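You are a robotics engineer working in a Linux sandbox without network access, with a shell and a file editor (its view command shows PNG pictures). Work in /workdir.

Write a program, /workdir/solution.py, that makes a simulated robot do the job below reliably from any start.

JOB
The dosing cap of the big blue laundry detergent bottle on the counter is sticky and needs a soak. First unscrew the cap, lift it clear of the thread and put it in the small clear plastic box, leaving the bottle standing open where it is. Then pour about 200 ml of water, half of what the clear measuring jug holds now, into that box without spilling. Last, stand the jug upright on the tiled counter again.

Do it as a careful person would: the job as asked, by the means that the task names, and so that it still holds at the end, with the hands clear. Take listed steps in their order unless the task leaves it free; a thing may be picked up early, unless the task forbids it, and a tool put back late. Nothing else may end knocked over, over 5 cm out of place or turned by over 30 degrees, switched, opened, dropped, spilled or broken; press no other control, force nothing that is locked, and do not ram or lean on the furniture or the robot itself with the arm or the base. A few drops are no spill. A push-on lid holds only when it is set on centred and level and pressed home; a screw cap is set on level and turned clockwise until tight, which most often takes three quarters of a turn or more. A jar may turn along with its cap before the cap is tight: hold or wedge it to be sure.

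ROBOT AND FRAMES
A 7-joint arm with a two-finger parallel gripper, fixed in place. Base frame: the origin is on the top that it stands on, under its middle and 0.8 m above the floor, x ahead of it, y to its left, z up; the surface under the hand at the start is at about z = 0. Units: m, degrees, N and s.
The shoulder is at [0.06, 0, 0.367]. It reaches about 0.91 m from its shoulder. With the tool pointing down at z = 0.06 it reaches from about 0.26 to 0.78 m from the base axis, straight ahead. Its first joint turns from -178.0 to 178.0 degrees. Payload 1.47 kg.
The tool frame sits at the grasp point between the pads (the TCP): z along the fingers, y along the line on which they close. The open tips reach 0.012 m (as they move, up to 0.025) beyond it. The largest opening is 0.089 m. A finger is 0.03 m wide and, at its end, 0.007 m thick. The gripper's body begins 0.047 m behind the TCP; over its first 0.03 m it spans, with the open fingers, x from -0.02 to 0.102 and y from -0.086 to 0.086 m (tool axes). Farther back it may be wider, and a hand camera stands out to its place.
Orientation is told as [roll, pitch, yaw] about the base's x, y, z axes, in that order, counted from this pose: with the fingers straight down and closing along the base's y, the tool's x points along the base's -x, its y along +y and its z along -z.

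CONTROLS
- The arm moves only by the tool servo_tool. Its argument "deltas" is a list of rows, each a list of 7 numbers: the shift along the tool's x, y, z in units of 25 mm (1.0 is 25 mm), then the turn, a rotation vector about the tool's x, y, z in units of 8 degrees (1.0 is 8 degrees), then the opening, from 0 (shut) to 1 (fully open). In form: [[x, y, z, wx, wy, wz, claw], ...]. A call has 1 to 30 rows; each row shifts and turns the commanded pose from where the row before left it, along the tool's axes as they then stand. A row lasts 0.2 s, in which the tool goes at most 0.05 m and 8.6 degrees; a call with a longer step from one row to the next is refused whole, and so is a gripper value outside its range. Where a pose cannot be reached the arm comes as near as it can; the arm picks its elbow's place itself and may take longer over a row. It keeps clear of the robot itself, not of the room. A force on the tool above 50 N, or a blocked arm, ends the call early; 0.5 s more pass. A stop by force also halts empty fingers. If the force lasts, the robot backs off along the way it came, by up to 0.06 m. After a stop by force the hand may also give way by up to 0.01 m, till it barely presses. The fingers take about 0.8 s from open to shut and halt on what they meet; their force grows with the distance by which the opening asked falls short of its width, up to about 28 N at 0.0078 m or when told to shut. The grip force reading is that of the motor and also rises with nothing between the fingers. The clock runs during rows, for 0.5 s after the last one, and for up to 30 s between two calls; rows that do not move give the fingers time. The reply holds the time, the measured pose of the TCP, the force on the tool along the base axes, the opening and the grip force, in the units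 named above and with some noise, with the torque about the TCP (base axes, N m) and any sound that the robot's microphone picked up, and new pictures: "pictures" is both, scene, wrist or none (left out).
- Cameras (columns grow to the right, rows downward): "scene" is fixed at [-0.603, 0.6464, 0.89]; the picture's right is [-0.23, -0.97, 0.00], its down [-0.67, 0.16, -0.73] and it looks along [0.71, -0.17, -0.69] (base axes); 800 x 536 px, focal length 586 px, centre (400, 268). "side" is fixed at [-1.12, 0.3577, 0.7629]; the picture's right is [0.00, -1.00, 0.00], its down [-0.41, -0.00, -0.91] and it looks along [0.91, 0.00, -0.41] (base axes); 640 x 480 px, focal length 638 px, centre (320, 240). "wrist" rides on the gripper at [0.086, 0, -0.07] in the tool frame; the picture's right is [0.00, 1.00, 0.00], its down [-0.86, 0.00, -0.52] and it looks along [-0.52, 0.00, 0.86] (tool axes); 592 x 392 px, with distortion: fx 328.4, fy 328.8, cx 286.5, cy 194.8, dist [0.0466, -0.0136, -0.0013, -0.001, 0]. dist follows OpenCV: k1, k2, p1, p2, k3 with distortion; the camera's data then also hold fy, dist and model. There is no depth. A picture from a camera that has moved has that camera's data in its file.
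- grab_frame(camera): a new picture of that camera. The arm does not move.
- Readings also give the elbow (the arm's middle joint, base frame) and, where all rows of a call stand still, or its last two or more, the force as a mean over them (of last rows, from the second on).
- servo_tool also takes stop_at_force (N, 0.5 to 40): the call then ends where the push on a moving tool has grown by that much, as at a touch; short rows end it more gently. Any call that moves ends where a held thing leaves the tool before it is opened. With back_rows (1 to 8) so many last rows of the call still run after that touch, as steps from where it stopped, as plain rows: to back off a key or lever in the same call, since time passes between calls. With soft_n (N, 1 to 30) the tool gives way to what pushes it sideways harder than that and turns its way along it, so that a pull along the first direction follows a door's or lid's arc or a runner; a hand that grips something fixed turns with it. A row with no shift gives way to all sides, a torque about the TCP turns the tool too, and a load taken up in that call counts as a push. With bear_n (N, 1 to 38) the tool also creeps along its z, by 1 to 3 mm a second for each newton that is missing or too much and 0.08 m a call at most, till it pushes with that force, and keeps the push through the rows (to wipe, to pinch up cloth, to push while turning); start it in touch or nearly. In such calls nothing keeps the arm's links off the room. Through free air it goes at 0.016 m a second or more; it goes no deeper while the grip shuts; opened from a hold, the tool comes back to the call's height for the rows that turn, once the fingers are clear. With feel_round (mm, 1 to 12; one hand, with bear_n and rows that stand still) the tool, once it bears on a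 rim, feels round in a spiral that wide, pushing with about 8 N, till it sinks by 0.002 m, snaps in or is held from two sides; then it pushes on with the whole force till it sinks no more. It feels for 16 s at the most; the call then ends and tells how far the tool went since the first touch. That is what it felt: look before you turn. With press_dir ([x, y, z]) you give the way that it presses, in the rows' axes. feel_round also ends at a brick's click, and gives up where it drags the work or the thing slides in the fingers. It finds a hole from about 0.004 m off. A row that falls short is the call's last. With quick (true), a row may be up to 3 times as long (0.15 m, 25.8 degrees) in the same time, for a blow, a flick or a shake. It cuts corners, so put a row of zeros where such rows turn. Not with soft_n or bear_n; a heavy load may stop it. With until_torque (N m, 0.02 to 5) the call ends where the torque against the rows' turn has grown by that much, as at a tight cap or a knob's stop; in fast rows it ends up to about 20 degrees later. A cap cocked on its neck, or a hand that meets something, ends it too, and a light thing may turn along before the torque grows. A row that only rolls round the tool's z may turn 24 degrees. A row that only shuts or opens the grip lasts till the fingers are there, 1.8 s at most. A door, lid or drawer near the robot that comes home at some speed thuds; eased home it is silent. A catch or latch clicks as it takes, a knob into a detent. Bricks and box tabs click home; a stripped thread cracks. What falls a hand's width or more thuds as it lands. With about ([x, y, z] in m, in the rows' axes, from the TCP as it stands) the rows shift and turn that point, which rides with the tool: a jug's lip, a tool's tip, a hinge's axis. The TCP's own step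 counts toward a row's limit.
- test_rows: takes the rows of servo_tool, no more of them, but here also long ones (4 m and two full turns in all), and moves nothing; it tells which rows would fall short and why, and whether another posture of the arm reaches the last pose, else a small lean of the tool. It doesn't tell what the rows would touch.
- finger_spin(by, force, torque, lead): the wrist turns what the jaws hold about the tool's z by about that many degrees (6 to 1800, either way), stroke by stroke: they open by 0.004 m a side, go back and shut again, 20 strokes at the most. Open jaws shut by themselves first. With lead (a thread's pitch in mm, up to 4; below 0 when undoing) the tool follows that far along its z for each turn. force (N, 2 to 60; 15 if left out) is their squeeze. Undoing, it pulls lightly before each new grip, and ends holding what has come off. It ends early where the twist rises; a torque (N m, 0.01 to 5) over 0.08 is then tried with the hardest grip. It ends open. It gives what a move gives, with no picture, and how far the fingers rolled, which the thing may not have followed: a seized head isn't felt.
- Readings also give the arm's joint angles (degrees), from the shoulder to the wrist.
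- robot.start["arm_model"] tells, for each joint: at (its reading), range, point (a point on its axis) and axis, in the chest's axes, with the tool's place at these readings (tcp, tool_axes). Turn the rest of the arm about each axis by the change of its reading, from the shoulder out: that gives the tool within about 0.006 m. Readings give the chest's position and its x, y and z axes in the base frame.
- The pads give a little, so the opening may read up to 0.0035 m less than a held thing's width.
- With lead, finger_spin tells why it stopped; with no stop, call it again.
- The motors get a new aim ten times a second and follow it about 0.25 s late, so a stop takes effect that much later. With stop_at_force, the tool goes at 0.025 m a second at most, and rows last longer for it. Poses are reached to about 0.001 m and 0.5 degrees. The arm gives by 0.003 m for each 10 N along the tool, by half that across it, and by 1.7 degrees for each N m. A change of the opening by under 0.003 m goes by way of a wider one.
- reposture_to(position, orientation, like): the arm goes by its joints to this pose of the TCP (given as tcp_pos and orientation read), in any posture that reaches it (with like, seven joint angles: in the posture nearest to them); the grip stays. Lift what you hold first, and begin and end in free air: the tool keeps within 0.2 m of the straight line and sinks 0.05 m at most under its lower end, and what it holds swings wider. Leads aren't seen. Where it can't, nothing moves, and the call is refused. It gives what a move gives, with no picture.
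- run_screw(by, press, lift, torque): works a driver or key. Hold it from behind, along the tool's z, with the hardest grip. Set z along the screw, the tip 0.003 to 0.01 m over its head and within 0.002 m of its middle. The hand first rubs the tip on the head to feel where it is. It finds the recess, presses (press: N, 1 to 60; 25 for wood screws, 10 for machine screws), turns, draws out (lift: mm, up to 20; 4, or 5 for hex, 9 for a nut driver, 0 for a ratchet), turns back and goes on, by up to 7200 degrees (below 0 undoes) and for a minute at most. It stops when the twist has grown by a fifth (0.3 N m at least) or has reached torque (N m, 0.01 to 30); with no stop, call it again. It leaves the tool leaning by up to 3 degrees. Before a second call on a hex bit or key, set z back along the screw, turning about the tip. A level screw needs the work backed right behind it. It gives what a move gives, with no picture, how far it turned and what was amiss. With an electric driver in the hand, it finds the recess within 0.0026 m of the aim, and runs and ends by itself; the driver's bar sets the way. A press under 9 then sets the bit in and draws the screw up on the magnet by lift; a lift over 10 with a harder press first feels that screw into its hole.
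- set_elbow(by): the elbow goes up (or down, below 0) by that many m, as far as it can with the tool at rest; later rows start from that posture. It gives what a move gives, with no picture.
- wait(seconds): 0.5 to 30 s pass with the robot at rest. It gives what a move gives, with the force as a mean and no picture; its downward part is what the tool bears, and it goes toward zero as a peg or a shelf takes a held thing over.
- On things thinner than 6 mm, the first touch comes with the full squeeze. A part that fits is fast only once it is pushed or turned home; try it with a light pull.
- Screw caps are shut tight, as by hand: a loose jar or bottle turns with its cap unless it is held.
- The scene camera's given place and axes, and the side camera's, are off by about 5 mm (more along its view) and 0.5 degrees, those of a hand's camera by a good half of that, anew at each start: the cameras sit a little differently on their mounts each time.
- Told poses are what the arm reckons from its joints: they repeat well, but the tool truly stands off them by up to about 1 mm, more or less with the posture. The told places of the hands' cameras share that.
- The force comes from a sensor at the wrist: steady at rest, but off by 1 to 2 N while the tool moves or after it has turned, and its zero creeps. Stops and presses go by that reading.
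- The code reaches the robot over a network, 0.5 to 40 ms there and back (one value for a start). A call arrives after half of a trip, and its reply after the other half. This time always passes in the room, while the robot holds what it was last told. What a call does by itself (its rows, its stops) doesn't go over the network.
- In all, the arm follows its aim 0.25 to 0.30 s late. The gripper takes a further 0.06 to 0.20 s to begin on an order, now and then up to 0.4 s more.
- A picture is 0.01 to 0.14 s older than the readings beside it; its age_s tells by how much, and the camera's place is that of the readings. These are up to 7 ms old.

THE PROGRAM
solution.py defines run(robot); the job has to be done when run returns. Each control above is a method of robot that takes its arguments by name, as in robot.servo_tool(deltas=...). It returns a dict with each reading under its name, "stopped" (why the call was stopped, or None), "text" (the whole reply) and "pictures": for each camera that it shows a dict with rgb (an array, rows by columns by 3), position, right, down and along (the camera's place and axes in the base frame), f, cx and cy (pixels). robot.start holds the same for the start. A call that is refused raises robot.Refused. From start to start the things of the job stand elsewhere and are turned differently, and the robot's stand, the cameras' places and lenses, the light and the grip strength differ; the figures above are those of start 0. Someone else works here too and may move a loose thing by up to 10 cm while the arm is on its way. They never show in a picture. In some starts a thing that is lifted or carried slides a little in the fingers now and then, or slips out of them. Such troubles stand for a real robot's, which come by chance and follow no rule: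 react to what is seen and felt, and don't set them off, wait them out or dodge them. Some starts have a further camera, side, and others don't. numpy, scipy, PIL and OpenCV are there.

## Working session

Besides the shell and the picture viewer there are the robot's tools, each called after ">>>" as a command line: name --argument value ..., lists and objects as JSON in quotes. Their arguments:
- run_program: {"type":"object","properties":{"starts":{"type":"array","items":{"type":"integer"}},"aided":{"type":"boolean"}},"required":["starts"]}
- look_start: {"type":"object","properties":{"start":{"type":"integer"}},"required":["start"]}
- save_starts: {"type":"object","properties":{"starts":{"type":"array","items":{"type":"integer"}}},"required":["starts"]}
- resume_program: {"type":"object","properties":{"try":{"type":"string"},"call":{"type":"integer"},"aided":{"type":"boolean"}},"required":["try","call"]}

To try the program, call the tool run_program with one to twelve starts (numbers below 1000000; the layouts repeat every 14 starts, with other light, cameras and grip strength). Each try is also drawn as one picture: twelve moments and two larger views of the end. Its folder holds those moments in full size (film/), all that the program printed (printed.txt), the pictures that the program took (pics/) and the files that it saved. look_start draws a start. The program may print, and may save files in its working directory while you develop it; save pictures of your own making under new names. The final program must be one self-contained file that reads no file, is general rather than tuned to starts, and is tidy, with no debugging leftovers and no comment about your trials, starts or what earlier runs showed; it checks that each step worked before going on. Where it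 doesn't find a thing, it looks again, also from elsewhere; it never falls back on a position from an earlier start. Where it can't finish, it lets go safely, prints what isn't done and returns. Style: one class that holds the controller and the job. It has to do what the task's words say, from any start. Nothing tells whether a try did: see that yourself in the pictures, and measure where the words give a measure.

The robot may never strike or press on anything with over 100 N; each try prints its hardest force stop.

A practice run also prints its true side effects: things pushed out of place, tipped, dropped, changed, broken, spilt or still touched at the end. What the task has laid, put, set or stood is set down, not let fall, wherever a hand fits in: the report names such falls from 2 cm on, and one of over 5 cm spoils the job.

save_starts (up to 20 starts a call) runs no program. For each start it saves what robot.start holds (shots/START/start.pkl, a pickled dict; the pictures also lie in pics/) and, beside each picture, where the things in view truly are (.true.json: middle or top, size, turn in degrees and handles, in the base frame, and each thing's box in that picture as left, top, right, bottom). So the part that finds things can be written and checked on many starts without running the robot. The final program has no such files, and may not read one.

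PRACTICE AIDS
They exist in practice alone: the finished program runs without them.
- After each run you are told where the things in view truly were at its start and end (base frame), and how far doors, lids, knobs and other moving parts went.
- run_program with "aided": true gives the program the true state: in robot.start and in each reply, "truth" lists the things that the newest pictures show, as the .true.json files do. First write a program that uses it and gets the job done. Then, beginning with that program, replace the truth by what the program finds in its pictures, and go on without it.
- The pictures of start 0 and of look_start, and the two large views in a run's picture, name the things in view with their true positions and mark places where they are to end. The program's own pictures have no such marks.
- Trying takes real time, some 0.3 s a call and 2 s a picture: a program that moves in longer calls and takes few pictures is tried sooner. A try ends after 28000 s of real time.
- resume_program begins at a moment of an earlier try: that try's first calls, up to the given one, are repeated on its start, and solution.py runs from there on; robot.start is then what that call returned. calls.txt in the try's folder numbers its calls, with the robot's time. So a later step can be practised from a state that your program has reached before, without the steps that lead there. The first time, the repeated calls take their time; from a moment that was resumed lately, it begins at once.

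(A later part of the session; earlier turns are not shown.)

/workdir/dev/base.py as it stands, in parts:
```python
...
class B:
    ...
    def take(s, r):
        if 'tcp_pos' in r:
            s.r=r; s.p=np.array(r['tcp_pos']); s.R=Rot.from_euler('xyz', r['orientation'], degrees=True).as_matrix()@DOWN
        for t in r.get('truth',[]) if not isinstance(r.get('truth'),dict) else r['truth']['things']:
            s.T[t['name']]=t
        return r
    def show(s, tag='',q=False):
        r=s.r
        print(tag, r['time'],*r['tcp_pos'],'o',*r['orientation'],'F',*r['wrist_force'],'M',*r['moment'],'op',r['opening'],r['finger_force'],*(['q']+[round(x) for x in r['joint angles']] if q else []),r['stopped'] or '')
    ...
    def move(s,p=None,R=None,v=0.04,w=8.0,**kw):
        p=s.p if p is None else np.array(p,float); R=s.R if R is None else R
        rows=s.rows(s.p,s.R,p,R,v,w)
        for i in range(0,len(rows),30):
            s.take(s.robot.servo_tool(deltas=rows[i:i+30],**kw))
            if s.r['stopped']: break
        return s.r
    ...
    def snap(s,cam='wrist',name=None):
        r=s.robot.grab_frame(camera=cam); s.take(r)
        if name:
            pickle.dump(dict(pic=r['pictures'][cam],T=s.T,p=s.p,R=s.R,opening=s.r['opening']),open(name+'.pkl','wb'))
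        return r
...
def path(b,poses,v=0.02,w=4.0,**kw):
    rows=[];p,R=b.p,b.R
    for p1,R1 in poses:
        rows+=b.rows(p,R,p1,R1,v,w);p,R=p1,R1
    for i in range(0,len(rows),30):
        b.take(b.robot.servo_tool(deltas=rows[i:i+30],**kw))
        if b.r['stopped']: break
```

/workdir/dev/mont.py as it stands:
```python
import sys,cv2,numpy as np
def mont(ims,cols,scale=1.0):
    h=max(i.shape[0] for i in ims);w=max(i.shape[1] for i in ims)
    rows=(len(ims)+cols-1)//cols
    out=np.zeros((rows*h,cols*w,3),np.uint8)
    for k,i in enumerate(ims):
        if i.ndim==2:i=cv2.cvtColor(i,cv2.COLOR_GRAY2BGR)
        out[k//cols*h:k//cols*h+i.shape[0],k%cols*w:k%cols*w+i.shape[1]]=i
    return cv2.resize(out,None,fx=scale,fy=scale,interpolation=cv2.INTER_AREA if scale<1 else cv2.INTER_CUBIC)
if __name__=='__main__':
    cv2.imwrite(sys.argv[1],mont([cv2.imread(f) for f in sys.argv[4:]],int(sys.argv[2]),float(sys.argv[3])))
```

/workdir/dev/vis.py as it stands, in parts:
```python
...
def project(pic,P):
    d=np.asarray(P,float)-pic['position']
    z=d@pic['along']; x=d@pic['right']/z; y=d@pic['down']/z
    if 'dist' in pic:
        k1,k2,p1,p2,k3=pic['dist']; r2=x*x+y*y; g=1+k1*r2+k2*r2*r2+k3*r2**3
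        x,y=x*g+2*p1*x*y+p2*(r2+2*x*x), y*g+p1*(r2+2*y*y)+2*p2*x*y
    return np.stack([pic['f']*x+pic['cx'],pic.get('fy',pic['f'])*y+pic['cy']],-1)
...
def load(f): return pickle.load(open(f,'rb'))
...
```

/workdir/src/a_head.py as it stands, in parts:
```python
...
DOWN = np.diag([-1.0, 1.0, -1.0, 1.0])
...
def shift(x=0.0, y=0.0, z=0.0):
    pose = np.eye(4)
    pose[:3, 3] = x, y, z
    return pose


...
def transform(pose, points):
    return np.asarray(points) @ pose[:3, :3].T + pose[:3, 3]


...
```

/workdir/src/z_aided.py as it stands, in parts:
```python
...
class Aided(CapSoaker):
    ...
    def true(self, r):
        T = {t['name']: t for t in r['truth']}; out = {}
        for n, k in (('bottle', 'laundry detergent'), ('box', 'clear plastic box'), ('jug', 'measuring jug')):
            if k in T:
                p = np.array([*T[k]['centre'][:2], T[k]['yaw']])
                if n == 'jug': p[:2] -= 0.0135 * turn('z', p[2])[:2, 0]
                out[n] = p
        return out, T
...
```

View /tmp/m.png

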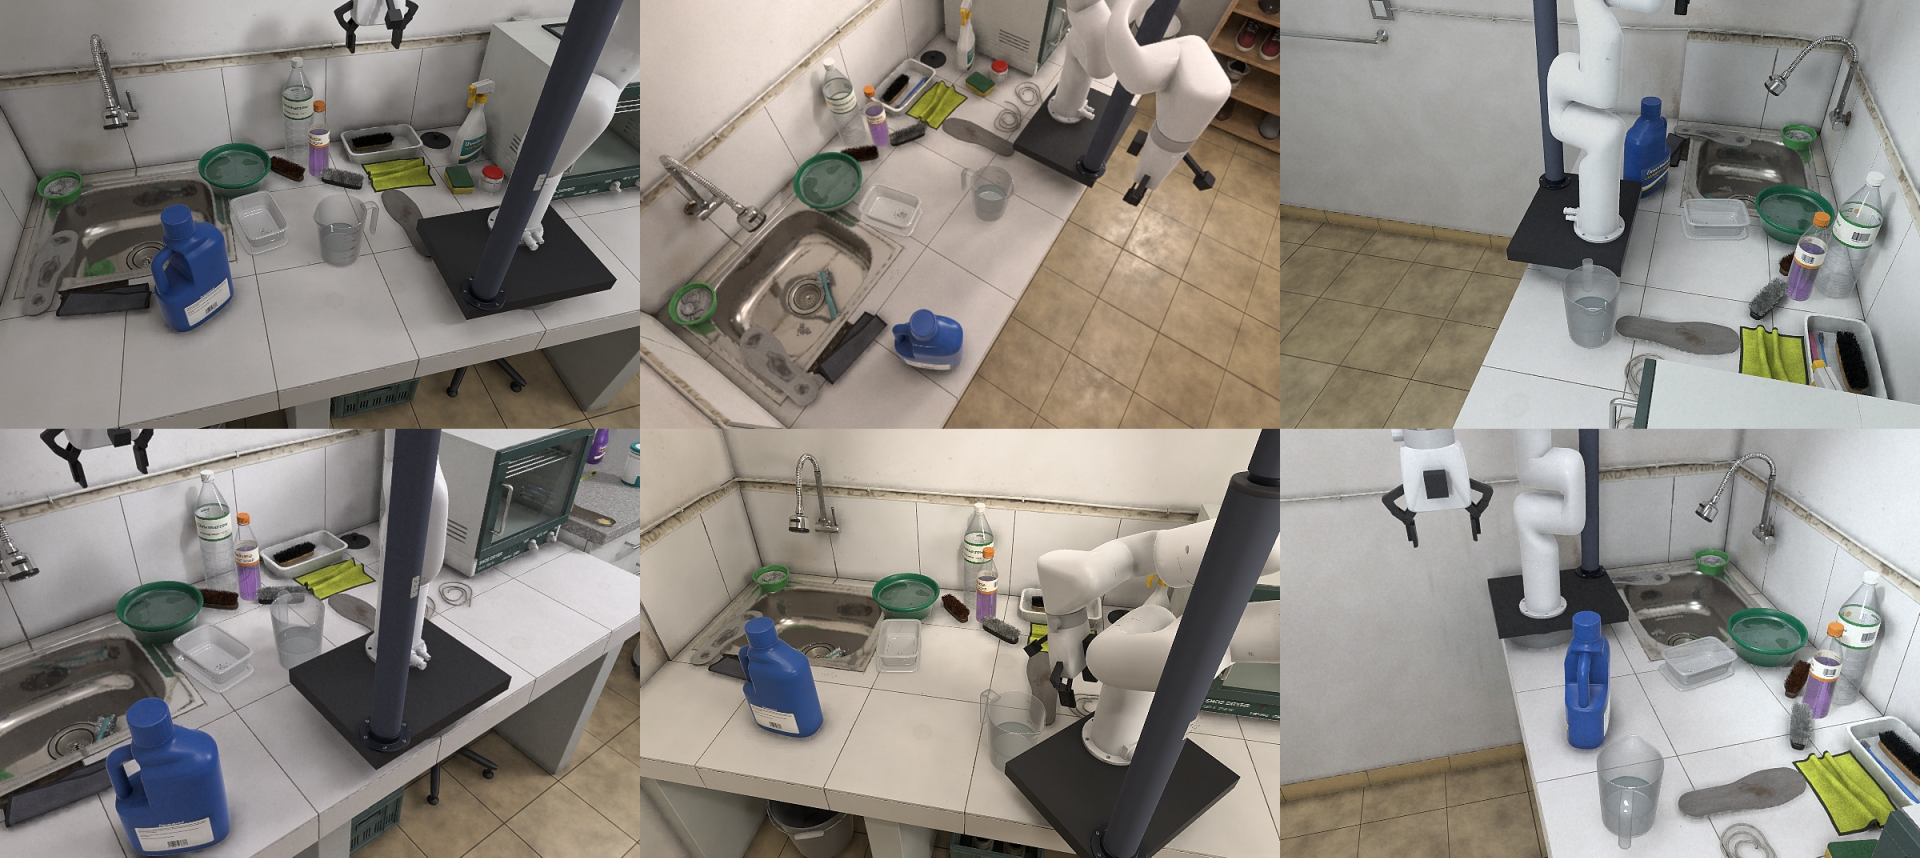

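```bash
cd /workdir && tail -22 runs/012_start13/log.txt | cut -c1-330; tail -5 runs/012_start13/calls.txt | cut -c1-200; cat runs/012_start13/printed.txt | tail -5; python - <<'E'
import sys; sys.path.insert(0,'dev')
from vis import *
ims=[load(f'runs/012_start13/{n}_jug.pkl')['pic']['rgb'][:,:,::-1] for n in (15,16,17,18,19)]+[cv2.resize(cv2.imread('runs/012_start13/film/11_112s.png'),(592,392))]
cv2.imwrite('/tmp/m.png',mont(ims,3))
E
```

```text
set 0.034 | 83.7 0.3098 0.3661 0.0347 o -0.2 0.0 -167.9 F -0.1 -0.1 1.1 M 0.02 0.03 0.0 op 0.058 27.5 q 55 32 1 132 -1 16 44 stopped in row 2: the force on the tool changed by as much as was asked; the commanded pose now lies on the row's line, as far along as the tool got
   in hand 13 lid [0. 0. 7.] 1
plans [(1.98, 330, (-70, -1, 0), -9, 0)] | 95.6 0.6694 0.0433 0.3043 o 0.0 20.3 -176.0 F -0.5 -0.2 0.2 M 0.03 -0.07 0.01 op 0.0887 0.0 q 5 15 -1 109 0 36 0 
every row is in reach | 100.2 0.7105 -0.0166 0.2039 o -3.8 0.3 179.1 F 0.1 0.1 0.2 M -0.01 0.01 0.01 op 0.034 0.0 q -2 42 -1 76 5 61 -4 
pinched | 105.5 0.7112 -0.0104 0.1238 o -3.8 0.3 179.2 F 0.0 1.2 -0.1 M 0.02 0.01 -0.01 op 0.006 28.5 q -2 49 0 79 5 52 -4 
MOVED jug [ 2.e-03 -0.e+00 -3.e+00] | 105.5 0.7112 -0.0104 0.1238 o -3.8 0.3 179.2 F 0.0 1.2 -0.1 M 0.02 0.01 -0.01 op 0.006 28.5 q -2 49 0 79 5 52 -4 
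weight 5.7 | 108.8 0.7091 -0.0123 0.1429 o -3.8 -0.1 179.1 F -0.1 0.2 -5.7 M -0.32 -0.01 0.0 op 0.006 27.7 q -2 47 -1 79 5 54 -4 
   in hand 19 measuring jug [ 12. -46.  55.] 1
FAILED | 111.5 0.6566 0.023 0.2327 o -4.0 -0.2 177.4 F 0.4 -0.1 -0.3 M 0.03 0.04 0.0 op 0.0 22.4 q 1 29 0 93 5 58 1 stopped in row 11: the held thing left the tool; the commanded pose is now the measured one
time: 111.5
tcp_pos: [0.6566, 0.023, 0.2327]
orientation: [-4.0, -0.2, 177.4]
wrist_force: [0.4, -0.1, -0.3]
moment: [0.03, 0.04, 0.0]
opening: 0.0
finger_force: 22.4
joint angles: [1.2, 29.4, -0.4, 92.8, 5.0, 57.8, 0.8]
elbow: [0.2499, 0.0041, 0.596]
joints allow a turn about the tool's z of: [190.0, -210.0]
chest position: [-0.0002, -0.0001, 0.3671]
chest axes: [[1.0, 0.0002, 0.0], [-0.0002, 1.0, 0.0], [0.0, 0.0, 1.0]]
stopped in row 11: the held thing left the tool; the commanded pose is now the measured one
66 105.5 s grab_frame
67 107.3 s servo_tool
68 108.8 s wait
69 108.9 s grab_frame
70 111.5 s servo_tool
    self.move([p @ pinch for p in route[1:]], 0.02, 5)
    ~~~~~~~~~^^^^^^^^^^^^^^^^^^^^^^^^^^^^^^^^^^^^^^^^^
  File "solution.py", line 223, in move
    raise RuntimeError(f"a move ended early ({self.reading['stopped'] or 'out of reach'})")
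RuntimeError: a move ended early (stopped in row 11: the held thing left the tool; the commanded pose is now the measured one)
```

View /tmp/m.png

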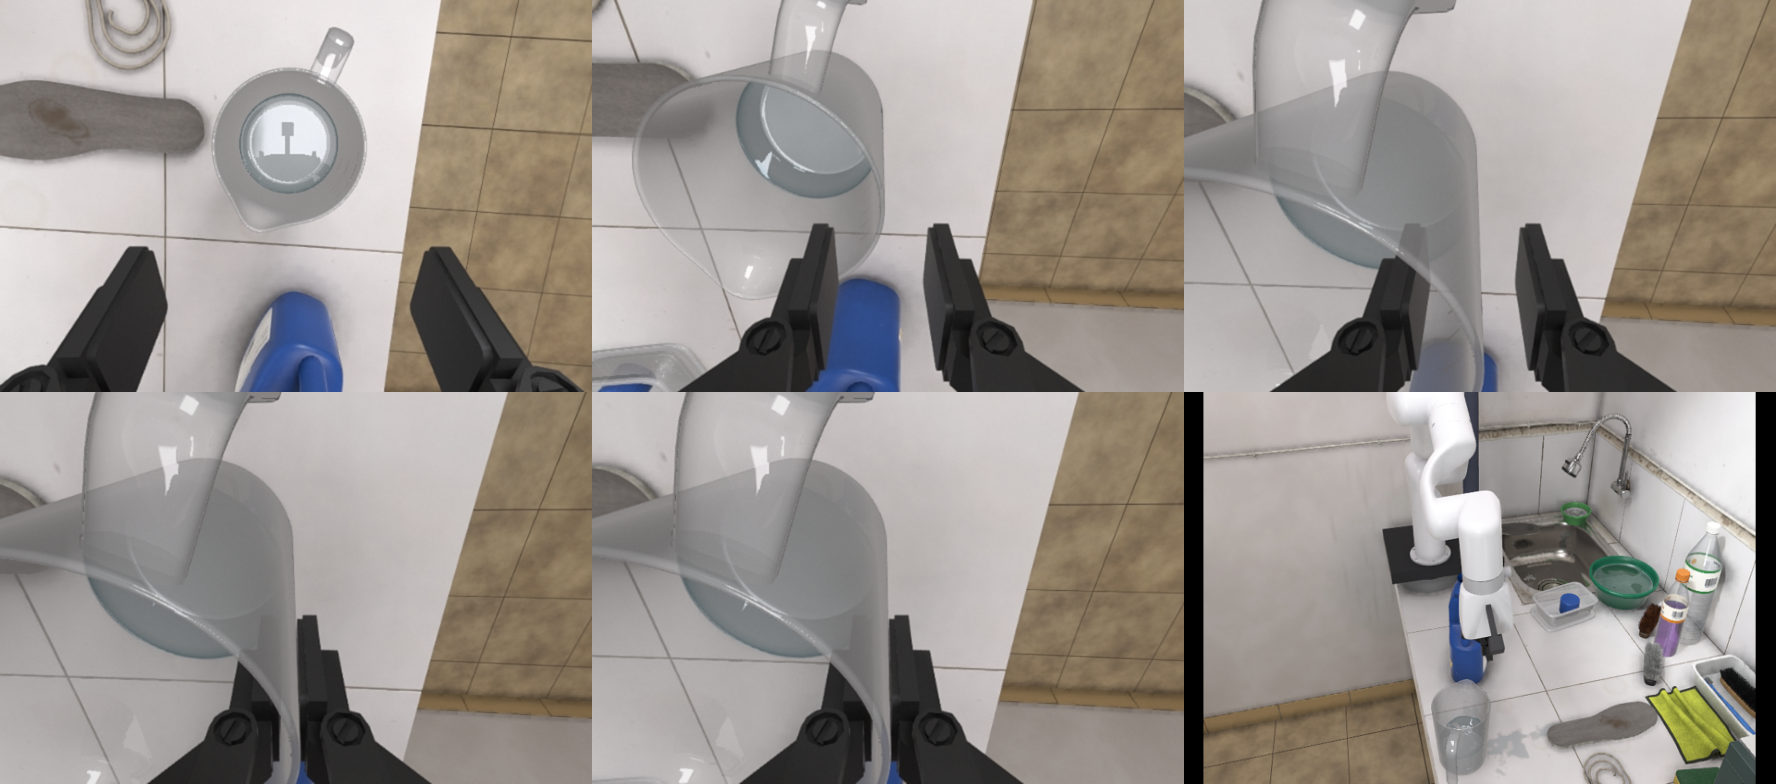

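```bash
cd /workdir && cat dev/base.py; cat dev/plan_test.py; python - <<'E'
import sys,json; sys.path.insert(0,'dev')
for s in range(14):
    T={}
    for c in ('scene','side','wrist'):
        for t in json.load(open(f'shots/{s}/pics/000_{c}.true.json'))['things']: T[t['name']]=t
    print(s,*[(k[:3],*T[k]['centre'][:2],T[k]['yaw']) for k in ('laundry detergent','clear plastic box','measuring jug')])
E
grep -h plans runs/012_*/log.txt | cut -d'|' -f1
```

```text
import numpy as np, cv2, pickle, os, time
from scipy.spatial.transform import Rotation as Rot
DOWN = np.diag([-1.0, 1.0, -1.0])
def rz(d): return Rot.from_euler('z', d, degrees=True).as_matrix()
def ry(d): return Rot.from_euler('y', d, degrees=True).as_matrix()
def rx(d): return Rot.from_euler('x', d, degrees=True).as_matrix()
def wrap(a): return (a+180)%360-180
class B:
    def __init__(s, robot):
        s.robot=robot; s.r=robot.start; s.T={}; s.claw=1.0 if s.r['opening']>0.08 else 0.0; s.take(s.r); s.n=0
    def take(s, r):
        if 'tcp_pos' in r:
            s.r=r; s.p=np.array(r['tcp_pos']); s.R=Rot.from_euler('xyz', r['orientation'], degrees=True).as_matrix()@DOWN
        for t in r.get('truth',[]) if not isinstance(r.get('truth'),dict) else r['truth']['things']:
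            s.T[t['name']]=t
        return r
    def show(s, tag='',q=False):
        r=s.r
        print(tag, r['time'],*r['tcp_pos'],'o',*r['orientation'],'F',*r['wrist_force'],'M',*r['moment'],'op',r['opening'],r['finger_force'],*(['q']+[round(x) for x in r['joint angles']] if q else []),r['stopped'] or '')
    def rows(s, p0,R0,p,R,v=0.04,w=8.0,claw=None):
        claw=s.claw if claw is None else claw
        rv=Rot.from_matrix(R0.T@R).as_rotvec()
        n=max(1,int(np.ceil(max(np.linalg.norm(p-p0)/v,np.degrees(np.linalg.norm(rv))/w))))
        out=[];Rc=R0
        for i in range(n):
            out.append([*map(float,Rc.T@(p-p0)/n/0.025),*map(float,np.degrees(rv)/n/8),float(claw)])
            Rc=Rc@Rot.from_rotvec(rv/n).as_matrix()
        return out
    def move(s,p=None,R=None,v=0.04,w=8.0,**kw):
        p=s.p if p is None else np.array(p,float); R=s.R if R is None else R
        rows=s.rows(s.p,s.R,p,R,v,w)
        for i in range(0,len(rows),30):
            s.take(s.robot.servo_tool(deltas=rows[i:i+30],**kw))
            if s.r['stopped']: break
        return s.r
    def grip(s,c,n=1):
        s.claw=c
        return s.take(s.robot.servo_tool(deltas=[[0,0,0,0,0,0,c]]*n))
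    def snap(s,cam='wrist',name=None):
        r=s.robot.grab_frame(camera=cam); s.take(r)
        if name:
            pickle.dump(dict(pic=r['pictures'][cam],T=s.T,p=s.p,R=s.R,opening=s.r['opening']),open(name+'.pkl','wb'))
        return r
class Kin:
    def __init__(s,start):
        m=start['arm_model']; C=np.array(start['chest position'])
        s.at=np.array(m['at']); s.rng=np.array(m['range']); s.pt=np.array(m['point'])+C; a=np.array(m['axis']); s.ax=a/np.linalg.norm(a,axis=1)[:,None]
        s.tcp=np.array(m['tcp'])+C; s.R0=np.array(m['tool_axes']).T
        s.K=np.array([np.cross(np.eye(3),a) for a in s.ax]); s.K2=s.K@s.K
    def fk(s,q):
        th=np.radians(np.asarray(q)-s.at); R=np.eye(3); t=np.zeros(3); P=[];A=[]
        for i in range(7):
            P.append(R@s.pt[i]+t); A.append(R@s.ax[i])
            R=R@(np.eye(3)+np.sin(th[i])*s.K[i]+(1-np.cos(th[i]))*s.K2[i]); t=P[-1]-R@s.pt[i]
        return R@s.tcp+t,R@s.R0,np.array(P),np.array(A)
    def ik(s,p,R,q,it=60):
        q=np.array(q,float)
        for _ in range(it):
            pp,RR,P,A=s.fk(q); e=np.r_[p-pp,0.3*Rot.from_matrix(R@RR.T).as_rotvec()]
            if np.linalg.norm(e)<1e-4: break
            J=np.vstack([np.cross(A,pp-P).T,0.3*A.T]); d=J.T@np.linalg.solve(J@J.T+1e-4*np.eye(6),e)
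            d*=min(1,0.3/np.abs(d).max()); q=np.clip(q+np.degrees(d),s.rng[:,0],s.rng[:,1])
        return q,np.linalg.norm(e)
    def natural(s,p,R):
        az=np.degrees(np.arctan2(p[1],p[0]-0.06)); y=np.degrees(np.arctan2(-R[0,1],R[1,1]))
        return s.ik(p,R,[az,0,0,100,0,80,wrap(az+180-y)])
def euler(R): return [float(x) for x in Rot.from_matrix(R@DOWN).as_euler('xyz',degrees=True)]
def repost(b,p,R):
    k=Kin(b.robot.start) if 'arm_model' in b.robot.start else None
    q,e=k.natural(np.array(p),R)
    b.take(b.robot.reposture_to(position=[float(x) for x in p],orientation=euler(R),like=[float(x) for x in q])); print('wanted',q.round(),e); b.show(q=True)
def path(b,poses,v=0.02,w=4.0,**kw):
    rows=[];p,R=b.p,b.R
    for p1,R1 in poses:
        rows+=b.rows(p,R,p1,R1,v,w);p,R=p1,R1
    for i in range(0,len(rows),30):
        b.take(b.robot.servo_tool(deltas=rows[i:i+30],**kw))
        if b.r['stopped']: break
import sys,pickle,json,time,types
sys.path.insert(0,'/workdir')
from solution import *
for i in map(int,sys.argv[1:]):
    s=pickle.load(open(f'/workdir/shots/{i}/start.pkl','rb'))
    s['truth']=[t for c in ['scene','wrist','side'] for t in json.load(open(f'/workdir/shots/{i}/pics/000_{c}.true.json'))['things']]
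    a=Aided(types.SimpleNamespace(start=s)); a.survey()
    t=time.time()
    st=a.plan_stroke()
    box = standing(a.places["box"]); end = np.sign((box[:2, 3] - a.shoulder[:2]) @ box[:2, 1]); a.pour_spot = transform(box, (0, -0.033 * end, 0))[:2]
    v=[a.viewpoint((*a.places[n][:2],z),d) for n,z,d in (("jug", 0.1, 0.3), ("box", 0.03, 0.33))]
    pl=a.plan_pour()
    print(i,gap(a.forward(a.joints[None])[0][0],a.tool)[1].round(2),[int(x) for x in st],end,[x is not None for x in v],[(round(float(p[0]), 2), int(wrap(p[3]-a.box0[2]-78)), p[4], round(p[5]), int(p[6])) for p in pl[:2]],round(time.time()-t,1))
0 ('lau', 0.08, 0.755, 124.0) ('cle', 0.297, 0.586, -78.0) ('mea', 0.169, 0.389, -78.0)
1 ('lau', 0.669, 0.053, 139.0) ('cle', 0.437, -0.297, -168.0) ('mea', 0.209, -0.229, 30.0)
2 ('lau', 0.008, 0.861, 26.0) ('cle', 0.347, 0.586, -78.0) ('mea', 0.121, 0.406, -1.0)
3 ('lau', 0.259, 0.137, 141.0) ('cle', 0.313, 0.347, 12.0) ('mea', 0.628, 0.082, -87.0)
4 ('lau', 0.363, 0.414, -22.0) ('cle', 0.66, 0.169, -123.0) ('mea', 0.24, 0.227, -117.0)
5 ('lau', 0.133, 0.345, 59.0) ('cle', 0.347, 0.186, -78.0) ('mea', 0.089, -0.228, 108.0)
6 ('lau', 0.012, -0.219, 144.0) ('cle', 0.347, -0.314, -78.0) ('mea', 0.036, -0.62, 32.0)
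7 ('lau', -0.002, 0.526, 64.0) ('cle', 0.347, 0.286, -78.0) ('mea', 0.269, 0.113, -11.0)
8 ('lau', 0.315, 0.147, 125.0) ('cle', 0.313, 0.347, 12.0) ('mea', 0.692, 0.031, -95.0)
9 ('lau', 0.379, 0.057, 95.0) ('cle', 0.313, 0.347, 12.0) ('mea', 0.538, 0.245, -72.0)
10 ('lau', 0.581, 0.513, 39.0) ('cle', 0.66, 0.169, -123.0) ('mea', 0.217, 0.141, 6.0)
11 ('lau', 0.553, -0.039, -96.0) ('cle', 0.436, -0.297, -168.0) ('mea', 0.204, -0.251, 171.0)
12 ('lau', 0.497, 0.038, -171.0) ('cle', 0.313, 0.347, 12.0) ('mea', 0.461, 0.173, 1.0)
13 ('lau', 0.439, 0.032, -21.0) ('cle', 0.313, 0.347, 12.0) ('mea', 0.723, 0.04, -21.0)
plans [(0.54, 180, (90, -1, 25), -102, 0)] 
plans [(0.24, 45, (-90, 1, 25), 15, 0)] 
plans [(0.53, 180, (105, -1, 25), 9, 0)] 
plans [(0.77, 315, (70, -1, 12), -46, 0)] 
plans [(1.98, 330, (-70, -1, 0), -9, 0)] 
plans [(0.69, 180, (90, -1, 25), -179, 0)] 
plans [(0.05, 315, (90, -1, 25), 42, 0)] 
plans [(2.69, 255, (-90, 1, 0), 12, 0)] 
plans [(5.95, 300, (90, -1, 0), 192, 5)] 
plans [(1.51, 285, (70, -1, 25), -64, 0)] 
plans [(1.53, 345, (70, -1, 25), 80, 0)] 
```

```bash
cd /workdir && cat > dev/e7.py <<'E'
def run(robot):
    b=B(robot); b.claw=0.0
    def st(tag):
        b.snap(); j=b.T['measuring jug']; print((1000*b.R.T@(np.array(j['centre'])-b.p)).round(),j['tilt'],end=' '); b.show(tag)
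    st('0')
    for k in range(3):
        b.move(b.p+[0,0,0.03],v=0.01); st('up')
        if b.r['stopped']: return
    for k in range(4):
        b.move(b.p+[-0.02,0.02,0],v=0.01); st('side')
        if b.r['stopped']: return
E
cat dev/base.py dev/e7.py > solution.py
```

```text
(no output)
```

>>> resume_program --try "012_start13" --call 68 --aided true

```text
start 13: the program ran to its end; ended at 113 s after 7 calls; force stops 0; side effects: spilled 4 ml or g; something was spilt; picture: runs/013_start13/film.png
truly, at the start (base frame, m): laundry detergent middle [0.439, 0.032, 0.142], turned -21.0 degrees; lid middle [0.439, 0.032, 0.267], turned -21.0 degrees; clear plastic box middle [0.313, 0.347, 0.03], turned 12.0 degrees; measuring jug middle [0.723, 0.04, 0.073], turned -21.0 degrees; tiled counter top [0.65, 0.29, 0.0], turned 0.0 degrees
truly, at the end (base frame, m): laundry detergent middle [0.439, 0.032, 0.142], turned -20.0 degrees; lid middle [0.31, 0.366, 0.028], turned -29.0 degrees; clear plastic box middle [0.314, 0.348, 0.03], turned 12.0 degrees; measuring jug middle [0.716, -0.044, 0.073], turned -18.0 degrees; tiled counter top [0.65, 0.29, 0.0], turned 0.0 degrees; right insole heel middle [0.719, 0.181, 0.003], turned to 0.0 degrees (shut -75.0, open 75.0); shoelace middle [0.841, 0.233, 0.002]; right insole middle [0.714, 0.287, 0.005], turned 92.0 degrees; shoelace middle [0.985, 0.232, 0.002]
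truly, parts that move: right insole heel turns from -75 (shut) to 75 (open) degrees: 0 at the start, 0 to 0 on the way, 0 at the end; spray head turns from -25 (shut) to 30 (open) degrees: 0 at the start, 0 to 0 on the way, 0 at the end; tap gooseneck turns from -20 (shut) to 15 (open) degrees: 0 at the start, 0 to 0 on the way, 0 at the end; tap lever turns from 0 (shut) to 90 (open) degrees: 0 at the start, 0 to 0 on the way, 0 at the end; tap spout turns from -70 (shut) to 70 (open) degrees: 0 at the start, 0 to 0 on the way, 0 at the end; right insole toe turns from -75 (shut) to 75 (open) degrees: -0 at the start, -0 to -0 on the way, -0 at the end
[ 12. -46.  55.] 1 0 108.8 0.7091 -0.0121 0.1428 o -3.8 -0.1 179.1 F -0.1 0.2 -5.7 M -0.32 -0.01 0.0 op 0.006 27.7 
[ 13. -45.  55.] 1 up 110.1 0.7092 -0.0118 0.173 o -3.8 -0.2 179.1 F -0.2 0.1 -6.0 M -0.31 0.0 0.0 op 0.006 27.7 
[ 11.   4. 117.] 10 up 111.3 0.7096 -0.0127 0.204 o -4.0 0.0 179.1 F 1.1 1.9 -4.8 M 0.28 -0.1 -0.12 op 0.0184 0.2 
[  9.  42. 139.] 0 up 112.5 0.7079 -0.012 0.2149 o -4.3 -0.3 179.1 F 0.0 0.0 -1.3 M 0.02 0.02 0.0 op 0.0 22.8 stopped in row 3: the held thing left the tool; the commanded pose is now the measured one
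```

```bash
cd /workdir && cat > dev/e7.py <<'E'
def run(robot):
    b=B(robot); b.claw=0.0
    def st(tag):
        b.snap(); j=b.T['measuring jug']; print((1000*b.R.T@(np.array(j['centre'])-b.p)).round(),j['tilt'],end=' '); b.show(tag)
    st('0')
    b.move(b.p+[0,0,0.09],v=0.004); st('up')
    b.take(robot.wait(seconds=2)); st('after')
E
cat dev/base.py dev/e7.py > solution.py
```

```text
(no output)
```

>>> resume_program --try "012_start13" --call 68 --aided true

```text
start 13: the program ran to its end; ended at 116 s after 5 calls; force stops 0; side effects: something was spilt; picture: runs/014_start13/film.png
truly, at the start (base frame, m): laundry detergent middle [0.439, 0.032, 0.142], turned -21.0 degrees; lid middle [0.439, 0.032, 0.267], turned -21.0 degrees; clear plastic box middle [0.313, 0.347, 0.03], turned 12.0 degrees; measuring jug middle [0.723, 0.04, 0.073], turned -21.0 degrees; tiled counter top [0.65, 0.29, 0.0], turned 0.0 degrees
truly, at the end (base frame, m): laundry detergent middle [0.439, 0.032, 0.142], turned -20.0 degrees; lid middle [0.31, 0.366, 0.028], turned -29.0 degrees; clear plastic box middle [0.314, 0.348, 0.03], turned 12.0 degrees; measuring jug middle [0.722, -0.047, 0.073], turned -22.0 degrees; tiled counter top [0.65, 0.29, 0.0], turned 0.0 degrees; right insole heel middle [0.719, 0.181, 0.003], turned to 0.0 degrees (shut -75.0, open 75.0); shoelace middle [0.841, 0.233, 0.002]; right insole middle [0.714, 0.287, 0.005], turned 92.0 degrees; shoelace middle [0.985, 0.232, 0.002]
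truly, parts that move: right insole heel turns from -75 (shut) to 75 (open) degrees: 0 at the start, 0 to 0 on the way, 0 at the end; right insole toe turns from -75 (shut) to 75 (open) degrees: -0 at the start, -0 to -0 on the way, -0 at the end
[ 12. -46.  55.] 1 0 108.8 0.7091 -0.0121 0.1428 o -3.8 -0.1 179.1 F -0.1 0.2 -5.7 M -0.32 -0.01 0.0 op 0.006 27.7 
[ 15.  46. 144.] 0 up 113.8 0.7084 -0.0117 0.2204 o -4.3 -0.3 179.1 F -0.1 0.0 -0.4 M 0.0 -0.02 0.01 op 0.0 23.1 stopped in row 22: the held thing left the tool; the commanded pose is now the measured one
[ 14.  46. 146.] 0 after 116.4 0.7088 -0.0117 0.2222 o -4.3 -0.1 179.1 F -0.1 0.3 -0.2 M -0.04 -0.01 0.0 op 0.0 22.3
```

>>> save_starts --starts '[100,101,102,103,104,105,106,107,108,109,110,111,112,113,114,115,116,117,118,119]'

```text
shots/100: start.pkl, pics/000_scene.true.json, pics/000_wrist.true.json, pics/000_side.true.json
shots/101: start.pkl, pics/000_scene.true.json, pics/000_wrist.true.json, pics/000_side.true.json
shots/102: start.pkl, pics/000_scene.true.json, pics/000_wrist.true.json, pics/000_side.true.json
shots/103: start.pkl, pics/000_scene.true.json, pics/000_wrist.true.json, pics/000_side.true.json
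shots/104: start.pkl, pics/000_scene.true.json, pics/000_wrist.true.json, pics/000_side.true.json
shots/105: start.pkl, pics/000_scene.true.json, pics/000_wrist.true.json, pics/000_side.true.json
shots/106: start.pkl, pics/000_scene.true.json, pics/000_wrist.true.json, pics/000_side.true.json
shots/107: start.pkl, pics/000_scene.true.json, pics/000_wrist.true.json, pics/000_side.true.json
shots/108: start.pkl, pics/000_scene.true.json, pics/000_wrist.true.json, pics/000_side.true.json
shots/109: start.pkl, pics/000_scene.true.json, pics/000_wrist.true.json, pics/000_side.true.json
shots/110: start.pkl, pics/000_scene.true.json, pics/000_wrist.true.json, pics/000_side.true.json
shots/111: start.pkl, pics/000_scene.true.json, pics/000_wrist.true.json, pics/000_side.true.json
shots/112: start.pkl, pics/000_scene.true.json, pics/000_wrist.true.json, pics/000_side.true.json
shots/113: start.pkl, pics/000_scene.true.json, pics/000_wrist.true.json, pics/000_side.true.json
shots/114: start.pkl, pics/000_scene.true.json, pics/000_wrist.true.json, pics/000_side.true.json
shots/115: start.pkl, pics/000_scene.true.json, pics/000_wrist.true.json, pics/000_side.true.json
shots/116: start.pkl, pics/000_scene.true.json, pics/000_wrist.true.json, pics/000_side.true.json
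shots/117: start.pkl, pics/000_scene.true.json, pics/000_wrist.true.json, pics/000_side.true.json
shots/118: start.pkl, pics/000_scene.true.json, pics/000_wrist.true.json, pics/000_side.true.json
shots/119: start.pkl, pics/000_scene.true.json, pics/000_wrist.true.json, pics/000_side.true.json
```

>>> save_starts --starts '[120,121,122,123,124,125,126,127,128,129,130,131,132,133,134,135,136,137,138,139]'

```text
shots/120: start.pkl, pics/000_scene.true.json, pics/000_wrist.true.json, pics/000_side.true.json
shots/121: start.pkl, pics/000_scene.true.json, pics/000_wrist.true.json, pics/000_side.true.json
shots/122: start.pkl, pics/000_scene.true.json, pics/000_wrist.true.json, pics/000_side.true.json
shots/123: start.pkl, pics/000_scene.true.json, pics/000_wrist.true.json, pics/000_side.true.json
shots/124: start.pkl, pics/000_scene.true.json, pics/000_wrist.true.json, pics/000_side.true.json
shots/125: start.pkl, pics/000_scene.true.json, pics/000_wrist.true.json, pics/000_side.true.json
shots/126: start.pkl, pics/000_scene.true.json, pics/000_wrist.true.json, pics/000_side.true.json
shots/127: start.pkl, pics/000_scene.true.json, pics/000_wrist.true.json, pics/000_side.true.json
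shots/128: start.pkl, pics/000_scene.true.json, pics/000_wrist.true.json, pics/000_side.true.json
shots/129: start.pkl, pics/000_scene.true.json, pics/000_wrist.true.json, pics/000_side.true.json
shots/130: start.pkl, pics/000_scene.true.json, pics/000_wrist.true.json, pics/000_side.true.json
shots/131: start.pkl, pics/000_scene.true.json, pics/000_wrist.true.json, pics/000_side.true.json
shots/132: start.pkl, pics/000_scene.true.json, pics/000_wrist.true.json, pics/000_side.true.json
shots/133: start.pkl, pics/000_scene.true.json, pics/000_wrist.true.json, pics/000_side.true.json
shots/134: start.pkl, pics/000_scene.true.json, pics/000_wrist.true.json, pics/000_side.true.json
shots/135: start.pkl, pics/000_scene.true.json, pics/000_wrist.true.json, pics/000_side.true.json
shots/136: start.pkl, pics/000_scene.true.json, pics/000_wrist.true.json, pics/000_side.true.json
shots/137: start.pkl, pics/000_scene.true.json, pics/000_wrist.true.json, pics/000_side.true.json
shots/138: start.pkl, pics/000_scene.true.json, pics/000_wrist.true.json, pics/000_side.true.json
shots/139: start.pkl, pics/000_scene.true.json, pics/000_wrist.true.json, pics/000_side.true.json
```

```bash
cd /workdir && python - <<'E'
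import sys,json,pickle,os; sys.path.insert(0,'src')
from a_head import *
for s in sorted(map(int,os.listdir('shots')))[::3]:
    r=pickle.load(open(f'shots/{s}/start.pkl','rb'))
    T=shift(*r['tcp_pos']);T[:3,:3]=Rotation.from_euler('xyz',r['orientation'],degrees=True).as_matrix();T=T@DOWN
    w=r['pictures']['wrist']; sc=r['pictures']['scene']
    print(s,s%14,r['opening'],r['tcp_pos'],transform(np.linalg.inv(T),w['position']).round(4),(T[:3,:3].T@w['along']).round(3),w['rgb'].shape[:2],round(w['f']),round(w['cx']),sc['rgb'].shape[:2],round(sc['f']),'dist' in sc,len(r['pictures']))
E
```

```text
0 0 0.0888 [0.2929, 0.3118, 0.4844] [ 0.0871  0.0008 -0.0698] [-0.515  0.001  0.857] (392, 592) 328 286 (536, 800) 586 False 3
3 3 0.0888 [0.4087, -0.0885, 0.4934] [ 0.0872  0.0004 -0.0698] [-0.516  0.002  0.857] (392, 592) 328 286 (536, 800) 736 False 3
6 6 0.0888 [0.3267, -0.3272, 0.456] [ 0.0869 -0.0006 -0.0698] [-0.518  0.     0.856] (392, 592) 328 286 (536, 800) 712 False 3
9 9 0.0888 [0.2424, 0.3954, 0.4854] [ 0.0856 -0.001  -0.0694] [-0.517  0.     0.856] (392, 592) 328 286 (536, 800) 638 False 3
12 12 0.0887 [0.3774, -0.0831, 0.4412] [ 0.0859  0.0008 -0.0698] [-0.518 -0.001  0.856] (392, 592) 328 286 (536, 800) 736 False 3
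15 1 0.0889 [0.3652, -0.1266, 0.4857] [ 0.0853  0.0007 -0.0696] [-0.516  0.002  0.856] (392, 592) 328 286 (536, 800) 708 False 3
18 4 0.0888 [0.4774, 0.239, 0.455] [ 0.0852 -0.0006 -0.0694] [-0.517 -0.001  0.856] (392, 592) 328 286 (536, 800) 722 False 3
101 3 0.0889 [0.391, 0.0139, 0.4879] [ 0.0866  0.0011 -0.0694] [-0.518  0.001  0.856] (392, 592) 328 286 (536, 800) 660 False 3
104 6 0.0888 [-0.0503, -0.3996, 0.5063] [ 0.0866 -0.0013 -0.0693] [-0.519 -0.     0.855] (392, 592) 328 286 (536, 800) 736 False 3
107 9 0.0888 [0.367, -0.1158, 0.4799] [ 0.0866  0.001  -0.0697] [-0.517  0.     0.856] (392, 592) 328 286 (536, 800) 736 False 3
110 12 0.0889 [0.3062, 0.0951, 0.5046] [ 0.0866  0.0012 -0.0699] [-0.517  0.001  0.856] (392, 592) 328 286 (536, 800) 736 False 3
113 1 0.0888 [0.3007, 0.1107, 0.5115] [ 0.0865  0.0008 -0.0697] [-0.517 -0.001  0.856] (392, 592) 328 286 (536, 800) 508 False 3
116 4 0.0888 [0.4087, -0.1094, 0.4411] [ 0.0857  0.0005 -0.07  ] [-0.517  0.     0.856] (392, 592) 328 286 (536, 800) 736 False 3
119 7 0.0887 [0.388, 0.2821, 0.4188] [ 0.0873  0.0005 -0.0695] [-0.518 -0.002  0.856] (392, 592) 328 286 (536, 800) 736 False 3
122 10 0.0887 [0.1499, 0.024, 0.1881] [ 0.086  -0.0013 -0.0696] [-0.517 -0.     0.856] (392, 592) 328 286 (536, 800) 721 False 3
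125 13 0.0888 [0.3892, 0.267, 0.4346] [ 0.0862 -0.0008 -0.0694] [-0.516  0.001  0.857] (392, 592) 328 286 (536, 800) 736 False 3
128 2 0.0888 [-0.0136, 0.4395, 0.464] [ 0.087   0.0007 -0.0699] [-0.518  0.001  0.856] (392, 592) 328 286 (536, 800) 680 False 3
131 5 0.0888 [0.1324, 0.3871, 0.457] [ 0.0858 -0.0011 -0.0698] [-0.518  0.     0.855] (392, 592) 328 286 (536, 800) 730 False 3
134 8 0.0887 [0.3177, 0.429, 0.4655] [ 0.0869 -0.0006 -0.0697] [-0.517  0.001  0.856] (392, 592) 328 286 (536, 800) 699 False 3
137 11 0.0889 [0.2702, -0.32, 0.488] [ 0.0867  0.0008 -0.0696] [-0.516  0.001  0.856] (392, 592) 328 286 (536, 800) 585 False 3
```

```bash
cd /workdir && cat > dev/data.py <<'E'
import sys,json,pickle,os,glob
sys.path.insert(0,'/workdir/src'); sys.path.insert(0,'/workdir/dev')
import numpy as np, cv2
from mont import mont
from scipy.spatial.transform import Rotation
NAMES=(('bottle', 'laundry detergent'), ('box', 'clear plastic box'), ('jug', 'measuring jug'))
def places(T):
    out={}
    for n,k in NAMES:
        if k in T:
            p=np.array([*T[k]['centre'][:2],T[k]['yaw']])
            if n=='jug': p[:2]-=0.0135*np.array([np.cos(np.radians(p[2])),np.sin(np.radians(p[2]))])
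            out[n]=p
    return out
def shot(s):
    r=pickle.load(open(f'/workdir/shots/{s}/start.pkl','rb')); T={}
    for c in r['pictures']:
        for t in json.load(open(f'/workdir/shots/{s}/pics/000_{c}.true.json'))['things']: T[t['name']]=t
    P=np.eye(4);P[:3,3]=r['tcp_pos'];P[:3,:3]=Rotation.from_euler('xyz',r['orientation'],degrees=True).as_matrix();r['tool']=P@np.diag([-1.,1,-1,1])
    r['P']=places(T); r['T']=T
    return r
SHOTS=sorted(map(int,os.listdir('/workdir/shots')))
def load(f): return pickle.load(open(f,'rb'))
E
python - <<'E'
import sys; sys.path.insert(0,'dev')
from data import *
from vis import project
ims=[]
for s in SHOTS[20:44]:
    r=shot(s); pic=r['pictures']['scene']
    for n,z in (('box',.03),('jug',.075)):
        c=project(pic,[*r['P'][n][:2],z])
        im=cv2.getRectSubPix(pic['rgb'][:,:,::-1].copy(),(150,150),tuple(np.round(c)+.5)); cv2.putText(im,str(s),(2,10),0,.35,(0,0,255)); ims.append(im)
cv2.imwrite('/tmp/m.png',mont(ims,8,1.5))
st=np.array([shot(s)['pictures']['wrist']['rgb'].mean(2)<60 for s in SHOTS]).mean(0)
cv2.imwrite('/tmp/f.png',mont([(st*255).astype(np.uint8)[220:],shot(101)['pictures']['wrist']['rgb'][220:,:,::-1]],1,3))
E
```

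```text
(no output)
```

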